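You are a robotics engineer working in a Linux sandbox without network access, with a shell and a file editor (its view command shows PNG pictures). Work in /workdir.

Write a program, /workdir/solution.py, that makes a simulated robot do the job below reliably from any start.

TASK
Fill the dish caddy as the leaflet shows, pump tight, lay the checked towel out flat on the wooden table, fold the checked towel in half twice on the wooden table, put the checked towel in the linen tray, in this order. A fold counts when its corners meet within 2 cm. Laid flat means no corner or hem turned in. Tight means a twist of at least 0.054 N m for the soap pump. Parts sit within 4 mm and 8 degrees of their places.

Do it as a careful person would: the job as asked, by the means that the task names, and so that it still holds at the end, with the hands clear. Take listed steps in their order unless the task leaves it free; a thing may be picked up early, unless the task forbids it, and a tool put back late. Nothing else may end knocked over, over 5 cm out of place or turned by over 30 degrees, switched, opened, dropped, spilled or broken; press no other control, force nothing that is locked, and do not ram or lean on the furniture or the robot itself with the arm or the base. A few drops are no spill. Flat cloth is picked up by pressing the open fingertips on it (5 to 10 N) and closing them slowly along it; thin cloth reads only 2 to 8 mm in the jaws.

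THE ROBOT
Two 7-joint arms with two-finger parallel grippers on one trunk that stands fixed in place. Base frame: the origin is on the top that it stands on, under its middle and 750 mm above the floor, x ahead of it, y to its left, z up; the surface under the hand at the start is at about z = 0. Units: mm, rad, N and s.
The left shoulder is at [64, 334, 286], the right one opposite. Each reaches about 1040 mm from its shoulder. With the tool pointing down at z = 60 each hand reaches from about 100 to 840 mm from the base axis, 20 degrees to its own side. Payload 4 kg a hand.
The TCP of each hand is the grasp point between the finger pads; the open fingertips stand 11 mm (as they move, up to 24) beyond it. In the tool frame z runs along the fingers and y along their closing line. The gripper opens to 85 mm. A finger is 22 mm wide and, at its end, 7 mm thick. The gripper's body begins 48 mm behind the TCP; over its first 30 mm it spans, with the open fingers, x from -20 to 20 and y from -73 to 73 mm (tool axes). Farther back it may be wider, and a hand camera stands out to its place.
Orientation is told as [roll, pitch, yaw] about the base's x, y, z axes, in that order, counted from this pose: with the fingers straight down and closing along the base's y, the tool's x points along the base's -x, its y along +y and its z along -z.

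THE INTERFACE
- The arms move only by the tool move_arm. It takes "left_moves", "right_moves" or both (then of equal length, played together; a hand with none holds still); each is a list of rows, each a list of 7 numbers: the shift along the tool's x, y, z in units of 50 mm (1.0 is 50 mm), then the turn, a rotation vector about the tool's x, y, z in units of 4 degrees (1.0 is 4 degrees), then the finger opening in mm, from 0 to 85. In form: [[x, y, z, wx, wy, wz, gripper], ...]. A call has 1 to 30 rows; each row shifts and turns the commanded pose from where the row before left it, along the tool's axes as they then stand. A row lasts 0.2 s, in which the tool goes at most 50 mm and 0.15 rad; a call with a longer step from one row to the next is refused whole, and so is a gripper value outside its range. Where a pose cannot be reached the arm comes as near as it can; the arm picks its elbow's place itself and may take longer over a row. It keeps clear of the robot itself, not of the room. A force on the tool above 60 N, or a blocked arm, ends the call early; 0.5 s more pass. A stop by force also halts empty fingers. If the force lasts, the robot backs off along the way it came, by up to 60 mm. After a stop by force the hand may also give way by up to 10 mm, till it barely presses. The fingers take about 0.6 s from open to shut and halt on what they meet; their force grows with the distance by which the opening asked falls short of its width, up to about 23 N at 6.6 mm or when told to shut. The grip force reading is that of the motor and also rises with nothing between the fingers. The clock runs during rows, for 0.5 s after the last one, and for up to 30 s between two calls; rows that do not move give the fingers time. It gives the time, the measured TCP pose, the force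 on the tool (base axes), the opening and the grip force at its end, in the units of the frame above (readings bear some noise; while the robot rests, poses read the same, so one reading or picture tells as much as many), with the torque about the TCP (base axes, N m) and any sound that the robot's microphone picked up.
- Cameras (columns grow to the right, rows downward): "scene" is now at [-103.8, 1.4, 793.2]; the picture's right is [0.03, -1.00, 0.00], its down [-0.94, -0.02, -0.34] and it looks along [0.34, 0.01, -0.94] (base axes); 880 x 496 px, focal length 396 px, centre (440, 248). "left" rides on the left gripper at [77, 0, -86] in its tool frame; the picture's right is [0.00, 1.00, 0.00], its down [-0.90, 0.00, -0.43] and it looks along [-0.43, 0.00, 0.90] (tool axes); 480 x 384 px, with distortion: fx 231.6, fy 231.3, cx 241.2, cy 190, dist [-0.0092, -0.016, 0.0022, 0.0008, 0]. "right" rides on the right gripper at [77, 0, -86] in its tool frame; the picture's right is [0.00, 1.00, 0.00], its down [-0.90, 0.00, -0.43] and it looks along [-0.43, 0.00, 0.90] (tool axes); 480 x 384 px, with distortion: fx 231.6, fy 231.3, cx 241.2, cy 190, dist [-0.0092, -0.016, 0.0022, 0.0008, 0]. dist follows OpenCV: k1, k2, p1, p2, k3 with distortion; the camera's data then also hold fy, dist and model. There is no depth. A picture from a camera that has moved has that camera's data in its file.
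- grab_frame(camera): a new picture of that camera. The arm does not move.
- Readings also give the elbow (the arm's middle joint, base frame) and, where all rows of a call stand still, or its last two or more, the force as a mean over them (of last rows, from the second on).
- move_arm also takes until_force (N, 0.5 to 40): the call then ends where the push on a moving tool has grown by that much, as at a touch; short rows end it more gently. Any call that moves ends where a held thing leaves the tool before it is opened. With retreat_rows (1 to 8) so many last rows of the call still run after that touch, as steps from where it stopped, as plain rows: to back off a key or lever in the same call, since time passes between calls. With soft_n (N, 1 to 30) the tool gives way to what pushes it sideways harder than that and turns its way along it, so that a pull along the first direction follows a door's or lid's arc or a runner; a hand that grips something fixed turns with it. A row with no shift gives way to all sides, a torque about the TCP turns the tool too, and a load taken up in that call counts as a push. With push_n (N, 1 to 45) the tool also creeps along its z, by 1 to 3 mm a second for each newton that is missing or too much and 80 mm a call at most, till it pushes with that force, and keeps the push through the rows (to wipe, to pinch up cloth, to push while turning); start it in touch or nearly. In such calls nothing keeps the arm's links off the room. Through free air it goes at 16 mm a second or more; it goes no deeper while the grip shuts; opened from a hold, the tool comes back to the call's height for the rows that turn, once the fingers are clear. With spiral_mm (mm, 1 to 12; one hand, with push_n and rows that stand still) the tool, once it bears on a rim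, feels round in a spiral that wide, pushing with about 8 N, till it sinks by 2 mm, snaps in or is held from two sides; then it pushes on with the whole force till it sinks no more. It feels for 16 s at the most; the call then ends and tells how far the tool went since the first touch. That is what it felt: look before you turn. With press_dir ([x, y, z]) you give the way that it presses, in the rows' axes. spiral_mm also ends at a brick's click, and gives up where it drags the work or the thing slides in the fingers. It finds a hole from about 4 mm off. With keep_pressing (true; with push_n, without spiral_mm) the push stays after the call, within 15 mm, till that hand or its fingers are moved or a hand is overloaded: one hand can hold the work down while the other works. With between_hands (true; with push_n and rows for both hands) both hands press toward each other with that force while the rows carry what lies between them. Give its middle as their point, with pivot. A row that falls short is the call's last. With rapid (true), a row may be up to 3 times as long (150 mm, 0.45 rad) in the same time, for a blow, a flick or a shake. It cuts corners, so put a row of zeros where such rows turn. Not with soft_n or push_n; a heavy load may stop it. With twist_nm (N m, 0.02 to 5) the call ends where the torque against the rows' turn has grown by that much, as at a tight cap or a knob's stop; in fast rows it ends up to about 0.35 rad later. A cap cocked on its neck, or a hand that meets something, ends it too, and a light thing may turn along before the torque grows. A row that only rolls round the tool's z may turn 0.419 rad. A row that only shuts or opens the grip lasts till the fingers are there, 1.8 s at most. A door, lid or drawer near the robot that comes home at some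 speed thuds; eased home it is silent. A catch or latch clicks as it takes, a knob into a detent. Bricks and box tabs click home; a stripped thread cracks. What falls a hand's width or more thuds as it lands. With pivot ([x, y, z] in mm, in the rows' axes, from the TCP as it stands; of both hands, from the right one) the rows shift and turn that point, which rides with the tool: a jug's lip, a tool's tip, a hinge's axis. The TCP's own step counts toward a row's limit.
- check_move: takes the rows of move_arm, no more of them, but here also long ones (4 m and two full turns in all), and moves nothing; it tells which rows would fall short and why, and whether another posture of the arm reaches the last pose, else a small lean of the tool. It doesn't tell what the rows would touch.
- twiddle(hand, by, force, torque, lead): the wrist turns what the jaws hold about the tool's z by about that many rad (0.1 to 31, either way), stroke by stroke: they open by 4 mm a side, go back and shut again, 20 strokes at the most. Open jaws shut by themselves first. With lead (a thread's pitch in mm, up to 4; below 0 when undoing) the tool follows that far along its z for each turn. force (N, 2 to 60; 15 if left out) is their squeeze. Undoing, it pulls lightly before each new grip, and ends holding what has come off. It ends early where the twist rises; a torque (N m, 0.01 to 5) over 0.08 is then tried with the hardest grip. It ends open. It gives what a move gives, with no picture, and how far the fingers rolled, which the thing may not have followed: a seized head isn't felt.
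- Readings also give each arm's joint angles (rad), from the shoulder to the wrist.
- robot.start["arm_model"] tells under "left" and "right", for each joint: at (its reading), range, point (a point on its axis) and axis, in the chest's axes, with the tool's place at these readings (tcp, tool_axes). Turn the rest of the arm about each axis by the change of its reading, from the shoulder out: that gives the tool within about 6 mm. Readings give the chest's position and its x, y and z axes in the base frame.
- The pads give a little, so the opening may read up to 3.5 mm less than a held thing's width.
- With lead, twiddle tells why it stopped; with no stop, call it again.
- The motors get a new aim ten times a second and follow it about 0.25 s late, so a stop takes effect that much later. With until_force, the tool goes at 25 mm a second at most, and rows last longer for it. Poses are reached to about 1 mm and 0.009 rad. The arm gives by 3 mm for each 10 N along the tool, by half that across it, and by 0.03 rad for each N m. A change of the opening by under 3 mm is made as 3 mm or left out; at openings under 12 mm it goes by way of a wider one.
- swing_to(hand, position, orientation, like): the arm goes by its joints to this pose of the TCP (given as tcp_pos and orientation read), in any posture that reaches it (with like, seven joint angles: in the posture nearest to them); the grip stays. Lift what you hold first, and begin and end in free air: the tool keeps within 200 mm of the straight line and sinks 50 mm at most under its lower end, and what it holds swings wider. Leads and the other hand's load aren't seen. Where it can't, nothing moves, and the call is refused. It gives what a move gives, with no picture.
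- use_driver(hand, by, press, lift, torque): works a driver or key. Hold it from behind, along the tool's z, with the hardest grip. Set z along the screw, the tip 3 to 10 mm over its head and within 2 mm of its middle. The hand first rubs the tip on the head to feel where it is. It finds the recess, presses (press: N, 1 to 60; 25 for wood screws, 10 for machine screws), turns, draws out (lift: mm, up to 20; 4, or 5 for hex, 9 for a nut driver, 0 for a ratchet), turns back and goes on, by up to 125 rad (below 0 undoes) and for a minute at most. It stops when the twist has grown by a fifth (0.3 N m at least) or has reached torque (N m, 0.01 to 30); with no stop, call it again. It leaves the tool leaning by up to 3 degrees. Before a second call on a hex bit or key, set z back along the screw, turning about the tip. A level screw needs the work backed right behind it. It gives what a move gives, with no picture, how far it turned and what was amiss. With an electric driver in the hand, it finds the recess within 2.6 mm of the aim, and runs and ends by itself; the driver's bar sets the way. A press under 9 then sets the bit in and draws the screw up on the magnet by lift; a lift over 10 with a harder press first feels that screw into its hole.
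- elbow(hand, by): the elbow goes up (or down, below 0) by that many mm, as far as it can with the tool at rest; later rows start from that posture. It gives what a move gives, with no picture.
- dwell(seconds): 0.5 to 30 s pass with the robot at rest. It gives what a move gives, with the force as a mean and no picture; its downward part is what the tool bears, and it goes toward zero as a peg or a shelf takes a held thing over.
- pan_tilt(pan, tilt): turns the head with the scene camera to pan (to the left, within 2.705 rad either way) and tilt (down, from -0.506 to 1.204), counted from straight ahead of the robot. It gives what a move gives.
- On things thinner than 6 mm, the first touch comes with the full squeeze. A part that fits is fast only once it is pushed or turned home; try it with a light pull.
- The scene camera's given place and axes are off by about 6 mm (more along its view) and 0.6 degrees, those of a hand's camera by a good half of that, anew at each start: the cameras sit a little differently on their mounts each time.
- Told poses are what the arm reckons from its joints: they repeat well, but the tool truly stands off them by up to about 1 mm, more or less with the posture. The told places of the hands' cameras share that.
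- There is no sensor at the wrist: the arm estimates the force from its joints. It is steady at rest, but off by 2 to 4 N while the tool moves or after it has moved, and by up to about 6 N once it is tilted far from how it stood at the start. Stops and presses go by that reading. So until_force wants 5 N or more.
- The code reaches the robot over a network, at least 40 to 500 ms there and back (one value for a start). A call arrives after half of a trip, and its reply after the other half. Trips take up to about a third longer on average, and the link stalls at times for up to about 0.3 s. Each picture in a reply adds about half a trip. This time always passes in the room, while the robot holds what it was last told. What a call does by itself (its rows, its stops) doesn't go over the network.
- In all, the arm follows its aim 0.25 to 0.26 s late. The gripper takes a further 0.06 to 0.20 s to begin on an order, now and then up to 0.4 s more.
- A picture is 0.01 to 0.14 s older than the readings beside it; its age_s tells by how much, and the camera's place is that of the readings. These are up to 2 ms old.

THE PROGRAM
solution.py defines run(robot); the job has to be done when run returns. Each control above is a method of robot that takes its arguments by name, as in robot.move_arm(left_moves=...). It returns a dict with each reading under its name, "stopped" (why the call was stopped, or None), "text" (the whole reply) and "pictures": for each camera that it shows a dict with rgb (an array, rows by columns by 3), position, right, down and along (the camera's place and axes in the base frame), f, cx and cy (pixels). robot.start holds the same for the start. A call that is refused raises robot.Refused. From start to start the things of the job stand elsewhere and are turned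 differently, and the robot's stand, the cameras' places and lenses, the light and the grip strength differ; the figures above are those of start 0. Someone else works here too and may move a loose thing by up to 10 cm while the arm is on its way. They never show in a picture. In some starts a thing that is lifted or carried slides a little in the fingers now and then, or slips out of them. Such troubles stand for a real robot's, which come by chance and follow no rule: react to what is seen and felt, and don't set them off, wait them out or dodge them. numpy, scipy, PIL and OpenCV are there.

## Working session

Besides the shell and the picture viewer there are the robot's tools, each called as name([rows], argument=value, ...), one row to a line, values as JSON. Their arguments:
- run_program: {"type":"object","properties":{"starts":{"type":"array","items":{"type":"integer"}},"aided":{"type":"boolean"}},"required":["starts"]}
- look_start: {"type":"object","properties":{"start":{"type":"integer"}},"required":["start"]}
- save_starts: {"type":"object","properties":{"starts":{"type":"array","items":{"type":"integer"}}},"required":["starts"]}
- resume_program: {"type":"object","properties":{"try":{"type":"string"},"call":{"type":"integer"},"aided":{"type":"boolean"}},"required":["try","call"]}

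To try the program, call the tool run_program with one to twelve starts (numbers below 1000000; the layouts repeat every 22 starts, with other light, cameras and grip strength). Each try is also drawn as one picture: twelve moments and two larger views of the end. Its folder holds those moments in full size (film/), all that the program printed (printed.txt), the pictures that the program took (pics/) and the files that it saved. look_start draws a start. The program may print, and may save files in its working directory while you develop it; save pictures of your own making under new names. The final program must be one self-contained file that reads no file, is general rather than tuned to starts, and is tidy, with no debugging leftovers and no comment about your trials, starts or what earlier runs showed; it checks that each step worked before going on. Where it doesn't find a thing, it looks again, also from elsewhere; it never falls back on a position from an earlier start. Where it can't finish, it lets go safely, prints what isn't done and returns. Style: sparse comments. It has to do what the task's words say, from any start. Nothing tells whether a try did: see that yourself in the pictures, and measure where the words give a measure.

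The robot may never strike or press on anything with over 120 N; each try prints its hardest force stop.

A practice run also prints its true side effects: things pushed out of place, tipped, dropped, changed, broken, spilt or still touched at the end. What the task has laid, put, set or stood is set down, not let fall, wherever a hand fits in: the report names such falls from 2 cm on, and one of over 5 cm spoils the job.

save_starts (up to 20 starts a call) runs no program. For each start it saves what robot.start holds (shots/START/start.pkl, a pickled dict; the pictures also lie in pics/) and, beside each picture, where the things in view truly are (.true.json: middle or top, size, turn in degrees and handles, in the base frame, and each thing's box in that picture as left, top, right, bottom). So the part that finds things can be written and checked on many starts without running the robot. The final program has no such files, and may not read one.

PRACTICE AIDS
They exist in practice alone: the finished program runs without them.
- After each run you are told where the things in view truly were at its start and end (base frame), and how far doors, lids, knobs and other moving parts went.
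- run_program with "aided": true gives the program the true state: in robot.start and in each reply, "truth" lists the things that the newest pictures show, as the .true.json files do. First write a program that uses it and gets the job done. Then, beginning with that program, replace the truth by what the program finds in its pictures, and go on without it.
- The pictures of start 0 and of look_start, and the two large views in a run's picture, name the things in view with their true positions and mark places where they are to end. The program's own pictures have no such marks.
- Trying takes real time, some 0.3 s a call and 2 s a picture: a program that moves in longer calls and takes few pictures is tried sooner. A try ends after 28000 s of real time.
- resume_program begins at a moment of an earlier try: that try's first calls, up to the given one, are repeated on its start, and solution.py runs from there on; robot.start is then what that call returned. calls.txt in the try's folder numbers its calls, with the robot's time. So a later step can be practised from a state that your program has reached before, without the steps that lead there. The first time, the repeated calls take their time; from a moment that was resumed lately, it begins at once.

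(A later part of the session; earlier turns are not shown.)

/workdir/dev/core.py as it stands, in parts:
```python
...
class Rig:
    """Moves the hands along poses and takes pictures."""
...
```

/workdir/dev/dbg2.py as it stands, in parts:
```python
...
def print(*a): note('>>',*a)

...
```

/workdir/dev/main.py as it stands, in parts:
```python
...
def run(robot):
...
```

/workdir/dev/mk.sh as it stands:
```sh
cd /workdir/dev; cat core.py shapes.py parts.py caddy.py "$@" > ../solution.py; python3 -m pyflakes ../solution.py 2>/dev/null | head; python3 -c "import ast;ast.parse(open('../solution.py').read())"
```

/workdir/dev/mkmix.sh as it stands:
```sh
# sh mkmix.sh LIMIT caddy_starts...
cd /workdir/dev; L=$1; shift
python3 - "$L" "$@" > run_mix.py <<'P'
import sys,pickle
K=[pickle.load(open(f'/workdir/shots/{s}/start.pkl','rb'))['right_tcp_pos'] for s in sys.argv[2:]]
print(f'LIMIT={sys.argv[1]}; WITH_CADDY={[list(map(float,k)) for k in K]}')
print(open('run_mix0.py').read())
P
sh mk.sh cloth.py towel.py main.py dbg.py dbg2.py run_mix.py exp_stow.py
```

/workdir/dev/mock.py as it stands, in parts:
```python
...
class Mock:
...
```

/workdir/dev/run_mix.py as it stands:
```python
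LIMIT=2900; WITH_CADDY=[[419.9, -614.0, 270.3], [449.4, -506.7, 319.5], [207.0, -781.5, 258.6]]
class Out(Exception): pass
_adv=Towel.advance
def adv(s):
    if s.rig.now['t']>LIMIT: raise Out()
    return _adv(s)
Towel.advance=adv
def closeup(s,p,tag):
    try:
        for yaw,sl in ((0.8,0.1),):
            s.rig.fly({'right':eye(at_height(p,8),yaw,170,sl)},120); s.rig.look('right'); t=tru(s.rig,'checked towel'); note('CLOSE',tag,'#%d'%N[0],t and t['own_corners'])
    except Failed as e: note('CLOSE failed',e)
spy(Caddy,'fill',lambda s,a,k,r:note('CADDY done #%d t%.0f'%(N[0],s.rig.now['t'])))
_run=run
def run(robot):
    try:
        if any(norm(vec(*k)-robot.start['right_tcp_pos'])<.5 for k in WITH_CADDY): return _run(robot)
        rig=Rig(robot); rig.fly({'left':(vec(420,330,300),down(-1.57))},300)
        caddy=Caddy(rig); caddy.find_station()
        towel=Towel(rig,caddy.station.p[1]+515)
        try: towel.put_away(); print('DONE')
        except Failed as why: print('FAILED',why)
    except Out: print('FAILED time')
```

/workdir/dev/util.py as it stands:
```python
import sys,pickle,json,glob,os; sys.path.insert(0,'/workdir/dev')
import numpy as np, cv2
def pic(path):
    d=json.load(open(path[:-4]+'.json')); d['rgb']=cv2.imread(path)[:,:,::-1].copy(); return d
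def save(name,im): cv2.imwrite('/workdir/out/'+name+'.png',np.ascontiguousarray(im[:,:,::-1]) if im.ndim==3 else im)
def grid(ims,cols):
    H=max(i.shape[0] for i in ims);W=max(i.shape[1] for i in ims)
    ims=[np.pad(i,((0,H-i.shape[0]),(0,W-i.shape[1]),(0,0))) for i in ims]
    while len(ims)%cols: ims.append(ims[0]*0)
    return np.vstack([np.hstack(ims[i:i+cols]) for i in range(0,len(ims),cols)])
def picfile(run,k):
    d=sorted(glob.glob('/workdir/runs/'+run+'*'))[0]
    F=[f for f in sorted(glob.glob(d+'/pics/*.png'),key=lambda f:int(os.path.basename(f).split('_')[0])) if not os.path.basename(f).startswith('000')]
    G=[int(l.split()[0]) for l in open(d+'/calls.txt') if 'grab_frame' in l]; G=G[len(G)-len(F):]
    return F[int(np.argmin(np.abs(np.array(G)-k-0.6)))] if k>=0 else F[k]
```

```bash
cd /workdir; cat dev/cloth.py dev/main.py dev/run_mix0.py dev/dbg.py dev/dbg2.py dev/sum.py; ls runs | tail -40
```

```text
# ---------------------------------------------------------------- seeing the towel

LENGTH, BREADTH, CHECK = 492.0, 328.0, 33.0
SIZES = (LENGTH, BREADTH), (BREADTH, LENGTH / 2), (LENGTH / 2, BREADTH / 2)
DIAGONAL = math.hypot(LENGTH, BREADTH)


def tints(rgb, blur=0.8):
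    """Log ratios that don't depend on brightness: green over red, and red over blue."""
    log = np.log(cv2.GaussianBlur(rgb.astype(np.float32), (0, 0), blur) + 8)
    return log[..., 1] - log[..., 0], log[..., 0] - log[..., 2]


def largest(mask):
    n, labels, stats, _ = cv2.connectedComponentsWithStats(mask.astype(np.uint8))
    return labels == 1 + np.argmax(stats[1:, cv2.CC_STAT_AREA]) if n > 1 else mask.astype(bool)


class Plan:
    """A picture laid onto a level plane: rows run along x, columns along y."""

    def __init__(self, view, low, high, res, z):
        self.low, self.high, self.res, self.z = vec(*low[:2]), high, res, z
        self.points = level_grid(low, high, res, z)
        uv = view.project(self.points).astype(np.float32)
        self.rgb = cv2.remap(view.rgb, uv[..., 0], uv[..., 1], cv2.INTER_LINEAR)
        self.seen = view.sees(self.points)

    def sample(self, image, P):
        index = (np.asarray(P)[..., :2] - self.low) / self.res
        return ndimage.map_coordinates(image.astype(np.float32), np.moveaxis(index, -1, 0), order=1)

    def outline(self, mask):
        contours = cv2.findContours(mask.astype(np.uint8), cv2.RETR_EXTERNAL, cv2.CHAIN_APPROX_NONE)[0]
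        c = max(contours, key=len)[:, 0]
        return self.points[c[:, 1], c[:, 0]]


class Corner:
    """A place to pinch: a tip, the way into the cloth and, at a true corner, its two hems."""

    def __init__(self, point, inward, hems=None, score=0.0):
        self.point, self.inward, self.hems, self.score = point, unit(inward), hems, score


def fit_line(points):
    middle = points.mean(0)
    _, s, vt = np.linalg.svd(points - middle, full_matrices=False)
    return middle, vt[0], s[1] / math.sqrt(len(points))


def crossing(p, d, q, e):
    return p + d * np.linalg.lstsq(np.c_[d, -e], q - p, rcond=None)[0][0]


def sides(ring):
    return np.linalg.norm(ring - np.roll(ring, -1, 0), axis=1)


class Cloth(Plan):
    """The towel as it lies on the table."""

    def __init__(self, view, low, high, res=1.5, z=2.0):
        super().__init__(view, low, high, res, z)
        self.green, warm = tints(self.rgb)
        least = 0.3
        for _ in range(2):
            green = cv2.morphologyEx(((self.green > least) & self.seen).astype(np.uint8), cv2.MORPH_OPEN, disc(1))
            body = self.body = largest(cv2.morphologyEx(green, cv2.MORPH_CLOSE, disc(14 / res)))
            if body.sum() * res ** 2 < 1500:
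                raise Failed("the towel is not in sight")
            least = min(np.percentile(self.green[body], 8) + 0.13, 0.3)
        away = ndimage.distance_transform_edt(~body) * res
        white = np.percentile(warm[body & self.seen], 90)
        wood = warm[(away > 14) & (away < 60) & self.seen & (warm > white + 0.15)]
        limit = white + 0.45 * ((np.median(wood) if wood.size else white + 0.6) - white)
        mask = (((warm < limit) | (green > 0)) & (away < 15) & self.seen).astype(np.uint8)
        mask = cv2.morphologyEx(cv2.morphologyEx(mask, cv2.MORPH_CLOSE, disc(2)), cv2.MORPH_OPEN, disc(2))
        self.mask = ndimage.binary_fill_holes(largest(mask))
        self.area = self.mask.sum() * res ** 2
        self.edge = self.outline(self.mask)
        self.centre = self.points[self.mask].mean(0)
        gx, gy = np.gradient(self.green)
        self.fourfold = (gx * gx + gy * gy) * np.exp(4j * np.arctan2(gy, gx)) * self.mask
        self.corners = self.find_corners()

    def weave(self, point, a, b, size=62):
        """How well the checks run along a and b, undisturbed, in the square at point (0 to 1)."""
        t = np.arange(4, size, 2.0)
        P = point + t[:, None, None] * a + t[None, :, None] * b
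        if self.sample(self.seen, P).mean() < 0.9:
            return 0.0
        patch = self.sample(self.green, P)
        patch = (patch - patch.mean()) / (np.linalg.norm(patch - patch.mean()) + 1e-6)
        period, phase = (g.reshape(-1, 1) for g in np.meshgrid(CHECK * vec(0.9, 1, 1.1, 1.2), np.arange(0, 1, 0.05)))
        stripes = np.clip((np.abs((t / period - phase) % 1 - 0.5) - 0.15) * 8 + 0.5, 0, 1)
        along_a, along_b = (stripes[np.argmax(stripes @ (m - m.mean()) / stripes.std(1))]
                            for m in (patch.mean(1), patch.mean(0)))
        model = np.outer(along_a, along_b)
        return float(np.sum(patch * model) / (np.linalg.norm(model - model.mean()) + 1e-6))

    def uncovered(self, a, b, across):
        """How much of the strip beside the line from a to b shows checks that run along that line (up to 1)."""
        fourfold = self.fourfold * np.exp(-4j * heading(b - a))
        strip = a + np.linspace(0.05, 0.85, 200)[:, None, None] * (b - a) + np.arange(14, 54, 2)[:, None] * across
        aligned, total = (self.sample(image, strip).reshape(8, -1).sum(1) for image in (fourfold.real, abs(fourfold)))
        return float(np.mean(aligned / (total + 1e-6)))

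    def grain(self, point, yaw):
        """The run of the weave at a point that is nearest to yaw, or yaw itself where the cloth is crumpled."""
        near = self.fourfold[np.linalg.norm(self.points - point, axis=-1) < 28]
        return yaw + wrap(np.angle(near.sum()) / 4 - yaw, math.pi / 2) * (abs(near.sum()) > 0.4 * abs(near).sum())

    def tips(self, span=30):
        """Indices of the outline's sharpest outward points."""
        k = int(span / self.res / 1.15)
        chord = (np.roll(self.edge, k, 0) + np.roll(self.edge, -k, 0)) / 2
        sharp = np.linalg.norm(chord - self.edge, axis=1) * (self.sample(self.mask, chord) > 0.5)
        peaks = (sharp == ndimage.maximum_filter1d(sharp, 2 * k, mode="wrap")) & (sharp > 0.35 * span)
        return np.flatnonzero(peaks)

    def find_corners(self):
        """The towel's own corners that lie flat and free: square, straight and true to the weave."""
        found, steps = [], np.arange(1, int(70 / self.res))
        clear = cv2.erode(self.seen.astype(np.uint8), disc(3), borderValue=0)
        for i in self.tips():
            tip, lines = self.edge[i], []
            for way in (1, -1):
                side = self.edge[(i + way * steps) % len(self.edge)]
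                r = np.linalg.norm(side - tip, axis=1)
                side = side[(r > 7) & (r < 52)]
                if len(side) > 12 and r.max() > 48 and self.sample(clear, side).mean() > 0.9:
                    middle, d, rms = fit_line(side)
                    lines.append((middle, d * np.sign(d @ (middle - tip)), rms))
            if len(lines) < 2:
                continue
            (p, a, rms_a), (q, b, rms_b) = lines
            point = crossing(p, a, q, b)
            if max(rms_a, rms_b) < 2.2 and abs(a @ b) < 0.34 and norm(point - tip) < 9:
                score = self.weave(point, a, b)
                if score > 0.68 and all(norm(point - c.point) > 20 for c in found):
                    found.append(Corner(point, a + b, (a, b), score))
        return found

    def tip_at(self, point):
        around = self.points[self.mask & (np.linalg.norm(self.points - point, axis=-1) < 45)]
        return Corner(point, around.mean(0) - point)

    def extremity(self, way):
        return self.tip_at(self.edge[np.argmax(self.edge @ way)])

    def farthest(self, point):
        return self.edge[np.argmax(np.linalg.norm(self.edge - point, axis=1))]

    def footing(self, point, yaw, margin):
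        """The nearest place at which both fingertips come down so far inside the outline."""
        inside = ndimage.distance_transform_edt(self.mask) * self.res
        near, across = point + level_grid((-42, -42), (43, 43), 3, 0).reshape(-1, 3), 22 * flat(yaw + math.pi / 2)
        depth = np.minimum(self.sample(inside, near + across), self.sample(inside, near - across))
        return near[np.argmax(7 * np.minimum(depth, margin) - np.linalg.norm(near - point, axis=1))]

    def corner_near(self, point, reach):
        near = [c for c in self.corners if norm(c.point - point) < reach]
        return min(near, key=lambda c: norm(c.point - point), default=None)

    def long_hems(self):
        """Pairs of places between which a long hem seems to lie uncovered, the likeliest first."""
        tips = [self.tip_at(point) for point in self.edge[self.tips()] if not self.corner_near(point, 20)]
        pairs = [*itertools.combinations(self.corners + tips, 2),
                 *((corner, self.hem_from(corner, k)) for corner in self.corners for k in (0, 1))]
        found = []
        for a, b in pairs:
            span = b.point - a.point
            true = [max(hem @ unit(way) for hem in c.hems) for c, way in ((a, span), (b, -span)) if c.hems]
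            if (350 if true else 400) < norm(span) < LENGTH + 20 and min(true, default=1) > 0.93:
                shown = max(self.uncovered(a.point, b.point, np.cross(unit(span), side * UP)) for side in (1, -1))
                if shown > 0.33:
                    far = (a.point + b.point)[0] / 2 > self.centre[0] + 60
                    found.append((shown + 0.3 * len(true) + norm(span) / LENGTH + 0.4 * far, a, b))
        return [pair for _, *pair in sorted(found, key=lambda f: -f[0])]

    def hem_from(self, corner, k):
        """A place near the far end of the straight piece of outline that leaves a corner along one of its hems."""
        way, across = corner.hems[k], corner.hems[1 - k]
        start = np.argmin(np.linalg.norm(self.edge - corner.point, axis=1))
        walk = np.roll(self.edge, -start, 0) - corner.point
        walk = walk if walk[20] @ way > walk[-20] @ way else walk[::-1]
        end = 30
        while end < len(walk) // 2:
            middle, d, _ = fit_line(walk[:end])
            if np.abs(np.cross(walk[:end + 5] - middle, d)[:, 2]).max() > 7:
                break
            end += 5
        return Corner(corner.point + walk[end - 1] - 20 * way + 15 * across, across - way)

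    def bounds(self, edge):
        """The least rectangle round an outline, as a ring of corners that begins with a long side."""
        ring = [at_height(p, self.z) for p in cv2.boxPoints(cv2.minAreaRect(edge[:, :2].astype(np.float32)))]
        return np.roll(ring, int(norm(ring[0] - ring[1]) < norm(ring[1] - ring[2])), 0)

    def rectangle(self, size, less, more, stray):
        """The ring of corners if the towel lies as a rectangle of this size, give or take so much."""
        ring, lines = self.bounds(self.edge), []
        if np.abs(sides(ring)[:2] - size).max() > 70:
            return None
        for a, b in zip(ring, np.roll(ring, -1, 0)):
            along, off = (self.edge - a) @ unit(b - a), np.abs(np.cross(self.edge - a, unit(b - a))[:, 2])
            side = self.edge[(np.abs(along / norm(b - a) - 0.5) < 0.4) & (off < 45)]
            lines.append(fit_line(side if len(side) > 20 else np.array([a, b]))[:2])
        ring = np.array([crossing(*lines[i - 1], *lines[i]) for i in range(4)])
        polygon, excess = ring[:, :2].astype(np.float32), sides(ring) - np.tile(size, 2)
        off = [abs(cv2.pointPolygonTest(polygon, (float(x), float(y)), True)) for x, y, _ in self.edge[::2]]
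        note('rect', size, excess, 'stray %.1f'%np.percentile(off, 98))
        fits = np.all((excess > -np.tile(less, 2)) & (excess < np.tile(more, 2)))
        return ring if fits and np.percentile(off, 98) < stray else None

    def reaches(self, ring):
        """How far the cloth reaches toward each corner of a ring, and whether it ends bluntly there."""
        tips, blunt = [], []
        for i, p in enumerate(ring):
            a, b = unit(p - ring[i - 1]), unit(p - ring[(i + 1) % 4])
            tip = self.edge[np.argmax(self.edge @ (a + b))]
            near = self.edge[np.linalg.norm(self.edge - tip, axis=1) < 28] - tip
            missing = np.linalg.norm(near - a * max(near @ a) - b * max(near @ b), axis=1).min()
            tips.append(tip + 2.5 * (a + b))
            blunt.append(missing > (11 if self.corner_near(tip, 12) else 8.5))
        return np.array(tips), np.array(blunt)

    def lies_folded_in(self, tray):
        edge = self.outline(self.body)
        excess = sides(self.bounds(edge))[:2] - SIZES[2]
        note('in tray', np.abs(tray.own(edge)).max(0), excess)
        return np.all(np.abs(tray.own(edge)[:, :2]) < (160, 124)) and excess.min() > -30 and excess.max() < 19

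    def has_moved(self, view):
        """Whether a newer picture shows green where there was none."""
        green = tints(Plan(view, self.low, self.high, self.res, self.z).rgb)[0] > 0.3
        before = cv2.dilate((self.green > 0.2).astype(np.uint8), disc(2)) > 0
        note('moved? %.3f'%(np.sum(green & ~before)/(green.sum()+1)))
        return np.sum(green & ~before) > 0.08 * green.sum() + 150


# ---------------------------------------------------------------- the job

def run(robot):
    rig = Rig(robot)
    caddy, towel = Caddy(rig), None
    try:
        rig.fly({"left": (vec(420, 330, 300), down(-1.57))}, 300)
        caddy.fill()
        towel = Towel(rig, caddy.station.p[1] + 515)
        towel.put_away()
        print("The caddy is filled, and the towel lies folded in the linen tray.")
    except TROUBLE as why:
        print(f"Stopped: {why}.")
        left = [f"the {part.name} in its place" for part in PARTS if part.name not in caddy.done]
        print("Not done:", ", ".join(left + (towel.undone() if towel else list(STAGES))))
        with contextlib.suppress(Failed):
            let_go(rig, HANDS, OPEN)
class Out(Exception): pass
_adv=Towel.advance
def adv(s):
    if s.rig.now['t']>LIMIT: raise Out()
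    return _adv(s)
Towel.advance=adv
def closeup(s,p,tag):
    try:
        for yaw,sl in ((0.8,0.1),):
            s.rig.fly({'right':eye(at_height(p,8),yaw,170,sl)},120); s.rig.look('right'); t=tru(s.rig,'checked towel'); note('CLOSE',tag,'#%d'%N[0],t and t['own_corners'])
    except Failed as e: note('CLOSE failed',e)
spy(Caddy,'fill',lambda s,a,k,r:note('CADDY done #%d t%.0f'%(N[0],s.rig.now['t'])))
_run=run
def run(robot):
    try:
        if any(norm(vec(*k)-robot.start['right_tcp_pos'])<.5 for k in WITH_CADDY): return _run(robot)
        rig=Rig(robot); rig.fly({'left':(vec(420,330,300),down(-1.57))},300)
        caddy=Caddy(rig); caddy.find_station()
        towel=Towel(rig,caddy.station.p[1]+515)
        try: towel.put_away(); print('DONE')
        except Failed as why: print('FAILED',why)
    except Out: print('FAILED time')


def spy(cls,name,show):
    f=getattr(cls,name)
    def g(self,*a,**k):
        r=f(self,*a,**k)
        try: show(self,a,k,r)
        except Exception as e: note('spy',name,repr(e))
        return r
    setattr(cls,name,g)
np.set_printoptions(precision=1,suppress=True,linewidth=200)
def T(t): return 'None' if t is None else f'{t.p} t{math.degrees(t.tilt()):.0f} s{t.score:.2f}'
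LOG=open('log.txt','w')
def note(*a): LOG.write(' '.join(map(str,a))+'\n'); LOG.flush()
N=[0]
def _call(s,a,k,r):
    N[0]+=1
    if k.get('until_force')==11 and r: note('  MET',s.pos('right'),s.force('right'),r[:20])
    if a[0]=='twiddle' and (r or s.now['strokes']>1): note('  tw',s.now['fingers rolled'],s.now['strokes'],s.pos('right'),r)
    opts={x:(round(v,2) if isinstance(v,float) else v) for x,v in k.items() if 'moves' not in x and x not in ('press_dir','like','position','orientation')}
    if a[0]!='twiddle' and (r or (opts and 'twist_nm' not in opts and 'push_n' not in opts and 'pan' not in opts)) and not ('until_force' in k and (not r or 'as was asked' in r)) and not (a[0]=='elbow' and k['by']<80):
        hs=[h for h in HANDS if h+'_moves' in k or k.get('hand')==h]
        extra=[l[:160] for l in s.now['text'].split('\n') if (':' not in l[:32] or 'sound' in l) and 'joints allow' not in l]
        note('  #%d t%.0f'%(N[0],s.now['t']),a[0],opts,*[f"{h[0]}{s.pos(h)} F{s.force(h)} w{s.width(h)}/{s.now[h+'_grip_force']}" for h in hs],(r or '').replace('the force on the tool changed by as much as was asked; the commanded pose now lies on the','TOUCH')[:110],*extra)
spy(Rig,'call',_call)
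_c=Rig.call
def _cc(s,*a,**k):
    try: return _c(s,*a,**k)
    except Failed as e:
        N[0]+=1; note('  #%d'%N[0],'STOP',str(e)[:40],[s.width(h) for h in HANDS]); raise
Rig.call=_cc
spy(Rig,'look',lambda s,a,k,r:N.__setitem__(0,N[0]+1))
if 'Caddy' in globals():
    spy(Caddy,'find_station',lambda s,a,k,r:note('station',T(s.station),s.rig.offset['right']))
    spy(Caddy,'search',lambda s,a,k,r:note('found',a[0].name,T(r)))
    spy(Caddy,'take',lambda s,a,k,r:note('took #%d'%N[0],a[0].name,'w',s.rig.width('right'),s.rig.now['right_grip_force'],'held',r.p,rotvec(r.R)*57.3))
    spy(Caddy,'align',lambda s,a,k,r:note('align #%d'%N[0],r.p-a[1].p,rotvec(r.R@a[1].R.T)*57.3,'seat',s.seat(a[0]).p,'el',s.rig.now['right_elbow'][2],'UNSEEN'*(r is a[1])))
    spy(Caddy,'lower',lambda s,a,k,r:note('lower %.1f'%r,s.rig.pos('right')))
    spy(Caddy,'inspect',lambda s,a,k,r:note('inspect #%d'%N[0],a[0].name,r,T(s.things[a[0].name]),s.things[a[0].name].p-s.seat(a[0]).p,'yaw %.0f'%math.degrees(heading(s.things[a[0].name].R[:,0])),'caddy',s.caddy.p,'%.1f'%math.degrees(heading(s.caddy.R[:,0]))))
    spy(Caddy,'holding',lambda s,a,k,r:r or note('EMPTY',s.rig.width('right'),s.rig.grip['right'],s.rig.now['right_grip_force']))

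def tw(rig,tag):
    r=rig.robot.grab_frame(camera='scene'); N[0]+=1
    for t in r.get('truth',[]):
        if t['name']=='checked towel':
            c=np.array(t['own_corners']);note(tag,'#%d t%.0f'%(N[0],rig.now['t']),c.astype(int).tolist(),'open',t['lies_open'],'top',t['top_z'],np.linalg.norm(c-np.roll(c,1,0),axis=1).round().astype(int)); return t
_look=Rig.look
def look(s,camera):
    pass
    g=s.robot.grab_frame
    def keep(**k):
        s.last=g(**k); return s.last
    s.robot.grab_frame=keep
    try: return _look(s,camera)
    finally: s.robot.grab_frame=g
try: Rig.look=look
except Exception: pass
def tru(rig,name):
    return next((t for t in getattr(rig,'last',{}).get('truth',[]) if t['name']==name),None)
def _see(s,a,k,r):
    t=tru(s.rig,'checked towel'); more=[]
    if t:
        c=np.array(t['own_corners']); g=[round(norm(c[i]-c[j])) for i,j in itertools.combinations(range(4),2) if norm(c[i]-c[j])<70]
        more=['TRUE',c.astype(int).tolist(),t['lies_open'],t['top_z'],*(['GAPS',g] if g else [])]
    note('see #%d t%.0f'%(N[0],s.rig.now['t']),'a%.2f'%(r.area/LENGTH/BREADTH),[c.point[:2].round().astype(int).tolist() for c in r.corners],*more)
spy(Towel,'see',_see)
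def enter(cls,name,show):
    f=getattr(cls,name)
    def g(self,*a,**k):
        show(self,a,k); return f(self,*a,**k)
    setattr(cls,name,g)
for n in ('spread','lay_out','draw_out','smooth','skim','iron_corners','fold_once','push_out','fold_again','turn_round','stow'): enter(Towel,n,lambda s,a,k,n=n:note('>>',n,'#%d'%N[0]))
_pinch=Hold.pinch
def pinch(s,*a):
    try: return _pinch(s,*a)
    finally: PLOG and note('pinch #%d'%N[0],*[f"{h[0]}{p.point[:2].round()} y{math.degrees(s.twist[h]+s.bearing):.0f} w{s.rig.width(h)}/{s.rig.now[h+'_grip_force']}" for h,p in s.spots.items()])
Hold.pinch=pinch
spy(Hold,'stretch',lambda s,a,k,r:note('stretched %.0f'%(2*s.half+10)))
spy(Towel,'find_brink',lambda s,a,k,r:note('brink',s.brink))
enter(Tray,'slide',lambda s,a,k:note('>> slide #%d'%N[0],s.seen.p,'%.1f s%.2f'%(math.degrees(heading(s.seen.R[:,1])),s.seen.score),*([tru(s.rig,'linen tray')[x] for x in ('centre','yaw')] if tru(s.rig,'linen tray') else ()),'->',a[0].p))
spy(Tray,'true_scene_camera',lambda s,a,k,r:note('scene',s.rig.offset['scene'],'right',s.rig.offset['right']))
def print(*a): note('>>',*a)

_move=Rig.move
def move(s,goals,*a,**k):
    try: return _move(s,goals,*a,**k)
    except Failed as e:
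        if 'fell short' in str(e): note('  SHORT #%d'%N[0],*[f'{h[0]} goal{p} at{s.pos(h)} dR{norm(rotvec(s.axes(h).T@R)):.2f} q{s.joints(h)}' for h,(p,R) in goals.items()],[l[:150] for l in s.now['text'].split('\n') if ':' not in l[:32]])
        raise
Rig.move=move

_hm=Cloth.has_moved
Cloth.has_moved=lambda s,v:(note('chk #%d'%N[0]),_hm(s,v))[1]

_stroke=Hold.stroke
def stroke(s,w,*a):
    f0=[s.rig.force(h)[2] for h in s.spots]
    try: return _stroke(s,w,*a)
    finally:
        if VERB: note('   stroke',np.array(f0),'->',np.array([s.rig.force(h)[2] for h in s.spots]),'z',np.array([s.rig.pos(h)[2] for h in s.spots]),'w',[s.rig.width(h) for h in s.spots])
Hold.stroke=stroke
VERB=0; PLOG=1
def offs(rig,tag=''):
    """corner offsets about their mean: u toward the free edge, v along the crease"""
    rig.look('scene'); t=tru(rig,'checked towel')
    if not t: return
    c=np.array(t['own_corners']); m=c.mean(0)
    d=(m-np.array(t['centre']))[:2]; k=int(abs(d[0])>abs(d[1])); u=np.eye(3)[k]*np.sign(d[k]); v=np.eye(3)[1-k]*np.sign(d[1-k])
    o=np.argsort(c[:,2],kind='stable'); gap=max(norm(a-b) for a,b in itertools.combinations(c,2))
    note('OFFS',tag,'u',((c-m)@u).round().astype(int),'v',((c-m)@v).round().astype(int),'z',c[:,2].astype(int),'max %.0f'%gap,'top',t['top_z'])

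def cor(rig):
    rig.look('scene'); t=tru(rig,'checked towel'); return np.array(t['own_corners'] if t else [0])
import sys,glob,re,numpy as np,itertools
for d in sorted(sum([glob.glob(f'/workdir/runs/{r}*') for r in sys.argv[1:]],[])):
    print('==',d.split('/')[-1]); st='';out=[];prev=''
    for l in open(d+'/log.txt'):
        l=l.strip()
        if l.startswith('see'):
            m=re.match(r'see #(\d+) t(\d+) a([\d.]+) (\[.*?\])( TRUE (\[\[.*?\]\]) ([\d.]+) ([\d.]+))?( GAPS.*)?$',l)
            n=len(eval(m[4])); st=f'a{m[3][1:] if m[3][0]=="0" else m[3]} c{n}'; a=float(m[3]); C=np.array(eval(m[6])) if m[6] else None; t=m[2]; rect=''
            if C is not None:
                D=sorted(round(float(np.linalg.norm(a-b))) for a,b in itertools.combinations(C,2))
                if a>.93: st+=f' d{D[0]-330},{D[1]-330},{D[2]-495},{D[3]-495} z{C[:,2].max()}'
                elif D[5]<90 or D[1]<45 and a>.45:
                    m0=C.mean(0) if D[5]<90 else None
                    st+=f' G{D[5]} x{(C-m0)[:,0].round().astype(int).tolist()} y{(C-m0)[:,1].round().astype(int).tolist()} z{C[:,2].tolist()}' if D[5]<90 else f' G{D[0]},{D[1]} {C.tolist()}'
        elif l.startswith('rect'): rect=' R'+','.join(str(round(float(x))) for x in re.findall(r'-?\d+\.\d*',l.split(')')[1]))
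        elif l.startswith('loose') and 'array' in l: st+=' LOOSE'
        elif re.match(r'>> \w+ #',l):
            w=l.split(); out.append(f"{w[1]}{w[2]}"+('' if w[1]=='slide' else f"({st.replace(', ',',')}{rect if 'G' in st or ' d' in st else ''})"))
        elif l.startswith('>>'): out.append('!'+l[3:].replace('towel: ','').replace('; the commanded pose is now the measured one','')[:70]+(f' t{t} ({st.replace(", ",",")})' if 'DONE' in l or 'FAILED' in l else ''))
        elif l.startswith('SHORT'): out.append(l[:110])
    print(' '.join(out))
100_start7
101_start1
101_start12
101_start14
101_start15
101_start16
101_start17
101_start18
101_start2
101_start20
101_start21
101_start6
101_start9
102_start21
102_start22
102_start23
102_start24
102_start25
102_start26
102_start27
102_start29
102_start30
102_start31
102_start35
102_start37
103_start21
103_start22
103_start28
103_start30
103_start31
103_start32
103_start33
103_start34
103_start35
104_start29
105_start29
106_start29
107_start29
108_start29
109_start29
```

```bash
cd /workdir; cat dev/t23.py dev/exp_stow.py; ls runs/109_start29/pics | tail -8; cat runs/109_start29/log.txt | tail -20; grep -l "CADDY done" runs/10[0-3]*/log.txt
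```

```text
from mock import *
import mock,time,glob,re
def go(run,k,**st):
    t0=time.time(); L=open(glob.glob(f'/workdir/runs/{run}*/log.txt')[0]).read().split('\n'); S=[l for l in L if l.startswith('scene')]
    rig=Rig(Mock([picfile(run,k)[9:]])); t=Towel(rig,5 if run.endswith('t11') else -45); t.brink=566; t.tray.home=Thing(TRAY,(382,102,0)); t.__dict__.update(st)
    if S: rig.offset['scene']=vec(*map(float,re.findall(r'-?\d+\.\d*',S[0])[:6]))
    note('---',run,k)
    try: t.advance()
    except Failed as e: note('FAILED',e)
for a in sys.argv[1:]:
    run,ks,*st=a.split(':')
    for k in ks.split(','): go(run,int(k),**eval('dict(%s)'%''.join(st)))

def stages(rig):
    f=Rig.trace
    def g(s,paths,grips=None,**k):
        try: return f(s,paths,grips,**k)
        finally:
            if 'push_n' in k or ON and (s.pos('left')[0]>500 and s.pos('left')[2]<70 and not k and s.pos('left')[2]>20 or s.grip['left']<30):
                s.look('left'); t=tru(s,'checked towel')
                if t:
                    c=np.array(t['own_corners']); note('   st #%d'%N[0],s.pos('left').round(),'w',[s.width(h) for h in HANDS],(c[[2,3,0]]-c[1]).astype(int).tolist(),c[1])
    Rig.trace=g
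ON=[]
enter(Towel,'stow',lambda *a:ON.append(1))
def experiment(robot):
    rig=Rig(robot); t=Towel(rig,-45); t.brink=566; rig.offset['scene']=vec(-0.3,0.4,6.4,-2.9,2.5,2.9)
    t.folds,t.ironed,t.spans,t.facing=2,2,[168,168],math.pi; t.tray.home=Thing(TRAY,(317,115,0))
    variant(t)
    stages(rig)
    try:
        for _ in range(7):
            if not ON: t.advance()
        ON.clear(); t.park()
    except Failed as e: note('FAILED',e)
    c=cor(rig); note('END',(c[[2,3,0]]-c[1]).astype(int).tolist(),'G%.0f'%max(norm(a-b) for a in c for b in c))
    builtins.print(''.join(l for l in open('log.txt') if l[:5] in ('   st','END [','FAILE','propp','scoop') or l[:2]=='>>'))
import builtins
def variant(t): pass
_mix=run
def run(robot): return experiment(robot) if robot.start['t']>1 else _mix(robot)
386_left.json
386_left.png
389_left.json
389_left.png
391_left.json
391_left.png
394_scene.json
394_scene.png
see #51 t848 a0.25 [[433, -120], [597, -125], [593, 125], [432, 129]] TRUE [[589, 126, 4], [596, 120, -5], [597, 122, -3], [592, 123, 2]] 0.25 17.0 GAPS [13, 11, 5, 3, 9, 7]
in tray [216.9 375.7   2. ] [ 1.5 -8. ]
rect (246.0, 164.0) [0.5 0.6 0.3 0.9] stray 2.3
lie down True
>> stow #51
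chk #54
moved? 0.000
   st #56 [575. 104.  66.] w [84.8, 84.8] [[1, 2, 2], [-4, 3, 7], [-7, 6, 9]] [596. 120.  -5.]
flanks {'left': np.float64(573.6656964263159), 'right': np.float64(572.6656964263159)}
   st #63 [545. 103.  34.] w [84.8, 84.8] [[1, 3, 4], [-3, 5, 1], [-5, 8, 2]] [588. 116.  25.]
   st #65 [533. 104.  39.] w [84.8, 84.8] [[1, 2, 4], [-1, 4, 3], [-4, 7, 4]] [576. 116.  34.]
   st #67 [578. 103.  33.] w [4.4, 4.0] [[1, 1, 3], [0, 4, 4], [0, 6, 5]] [579. 113.  34.]
scooped [4.4, 4.0]
   st #69 [547. 102.  75.] w [4.4, 4.0] [[-1, 1, 3], [-2, 4, 2], [-3, 6, 3]] [548. 112.  77.]
   st #71 [485. 101. 220.] w [4.4, 4.0] [[-1, 1, 3], [-2, 4, 3], [-3, 6, 3]] [487. 111. 222.]
   st #73 [266. 106. 219.] w [4.4, 4.0] [[2, -1, 2], [-2, -2, 1], [-3, -3, 2]] [254. 108. 222.]
   st #75 [272. 300.  48.] w [4.4, 4.0] [[1, -1, 1], [-2, -2, 1], [-3, -3, 2]] [260. 302.  53.]
   st #77 [271. 333.  58.] w [20.4, 20.0] [[1, 0, 2], [-1, -4, 2], [-3, -9, 7]] [246. 342.   5.]
   st #79 [271. 332. 128.] w [20.4, 20.0] [[1, 0, 2], [-1, -4, 2], [-3, -9, 7]] [246. 342.   5.]
END [[1, 0, 2], [-1, -4, 2], [-3, -9, 7]] G12
runs/101_start1/log.txt
runs/101_start12/log.txt
runs/101_start14/log.txt
runs/101_start15/log.txt
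runs/101_start16/log.txt
runs/101_start17/log.txt
runs/101_start18/log.txt
runs/101_start2/log.txt
runs/101_start20/log.txt
runs/102_start37/log.txt
runs/103_start21/log.txt
runs/103_start31/log.txt
```

```bash
cd /workdir/dev; cat mock.py; ls ../runs/109_start29/; ls ../runs/103_*/ ; cat > t40.py <<'E'
from mock import *
import mock,glob
rig=Rig(Mock(['runs/109_start29/pics/394_scene'])) if False else None
E
python3 - <<'E'
import subprocess
print(subprocess.run("python3 t23.py 109:394:folds=2,ironed=2,spans=[168,168],facing=0 2>&1 | tail; cat ../out/log.txt log.txt | tail -20",shell=True,capture_output=True,text=True).stdout)
E
```

```text
from util import *
import math,os
os.chdir('/workdir/out')
exec(open('/workdir/solution.py').read())
class Mock:
    class Refused(Exception): pass
    def __init__(s,pics,start=0):
        s.start=pickle.load(open(f'/workdir/shots/{start}/start.pkl','rb')); s.now=dict(s.start); s.pics=pics; s.i=0
        s.arm={h:Arm(s.start['arm_model'][h],np.array(s.start['chest position'])) for h in HANDS}
        s.now['stopped']=None; s.now['text']=''
    def reply(s): s.now=dict(s.now); return s.now
    def grab_frame(s,camera):
        r={}; r['pictures']={camera:pic('/workdir/'+s.pics[min(s.i,len(s.pics)-1)])}; s.i+=1; return r
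    def put(s,h,p,R,q):
        s.now[h+'_tcp_pos']=p.round(1).tolist(); s.now[h+'_orientation']=Rotation.from_matrix(R@POINTING_DOWN).as_euler('xyz').tolist(); s.now[h+'_joint angles']=q.tolist()
        s.now[h+'_elbow']=s.arm[h].forward(q)[2][3].tolist()
    def move_arm(s,**k):
        s.now=dict(s.now)
        for h in HANDS:
            if h+'_moves' in k:
                p=np.array(s.now[h+'_tcp_pos']);R=Rotation.from_euler('xyz',s.now[h+'_orientation']).as_matrix()@POINTING_DOWN;q=np.array(s.now[h+'_joint angles']);w=9
                for r in k[h+'_moves']:
                    assert norm(r[:3])<=1.001 and norm(r[3:6])*math.radians(4)<=.1501 and 0<=r[6]<=85,r
                    p=p+R@np.array(r[:3])*50;R=R@rot(np.array(r[3:6])*math.radians(4)); q,miss=s.arm[h].follow(q,p,R); w=min(w,s.arm[h].margin(q),9 if miss<3 else -1)
                if w<-.02: note('   tight',h,p,round(w,2),q)
                s.put(h,p,R,q); s.now[h+'_width']=max(r[6],2.3)
        s.now['t']+=.5+.2*len(k.get('left_moves') or k['right_moves']); return s.now
    def swing_to(s,hand,position,orientation,like):
        note('   swing',hand); s.put(hand,np.array(position),Rotation.from_euler('xyz',orientation).as_matrix()@POINTING_DOWN,np.array(like)); return s.reply()
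    def elbow(s,hand,by): return s.reply()
    def pan_tilt(s,**k): return s.reply()
    def dwell(s,**k): return s.reply()
calls.txt
film
film.png
log.txt
pics
printed.txt
solution.py
../runs/103_start21/:
calls.txt
film
film.png
log.txt
pics
printed.txt
solution.py

../runs/103_start22/:
calls.txt
film
film.png
log.txt
pics
printed.txt
solution.py

../runs/103_start28/:
calls.txt
film
film.png
log.txt
pics
printed.txt
solution.py

../runs/103_start30/:
calls.txt
film
film.png
log.txt
pics
printed.txt
solution.py

../runs/103_start31/:
calls.txt
film
film.png
log.txt
pics
printed.txt
solution.py

../runs/103_start32/:
calls.txt
film
film.png
log.txt
pics
printed.txt
solution.py

../runs/103_start33/:
calls.txt
film
film.png
log.txt
pics
printed.txt
solution.py

../runs/103_start34/:
calls.txt
film
film.png
log.txt
pics
printed.txt
solution.py

../runs/103_start35/:
calls.txt
film
film.png
log.txt
pics
printed.txt
solution.py
--- 109 394
   swing left
  #4 t8 swing_to {'hand': 'left'} l[460. 425. 330.] F[0. 0. 0.] w85.0/0.3  
see #5 t8 a0.31 [[234, 166], [507, 349], [235, 345]]
in tray [129.8  85.3   2. ] [10.7 -7.2]
>> slide #5 [373.4 262.    0. ] 90.3 s0.56 -> [382. 102.   0.]
```

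View /workdir/runs/109_start29/pics/394_scene.png

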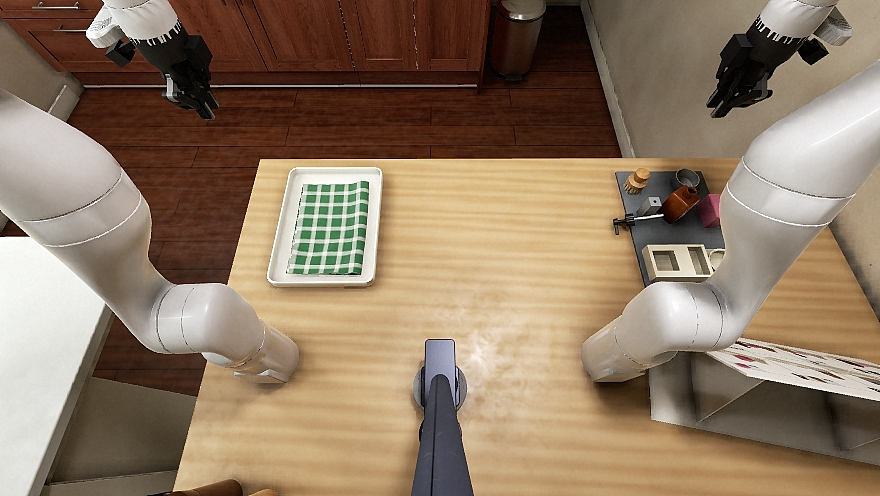

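```bash
cd /workdir; sh dev/mkmix.sh 1600 22 25 26 27 28 30 32 33 35 19; wc -l solution.py
```

```text
2409 solution.py
```

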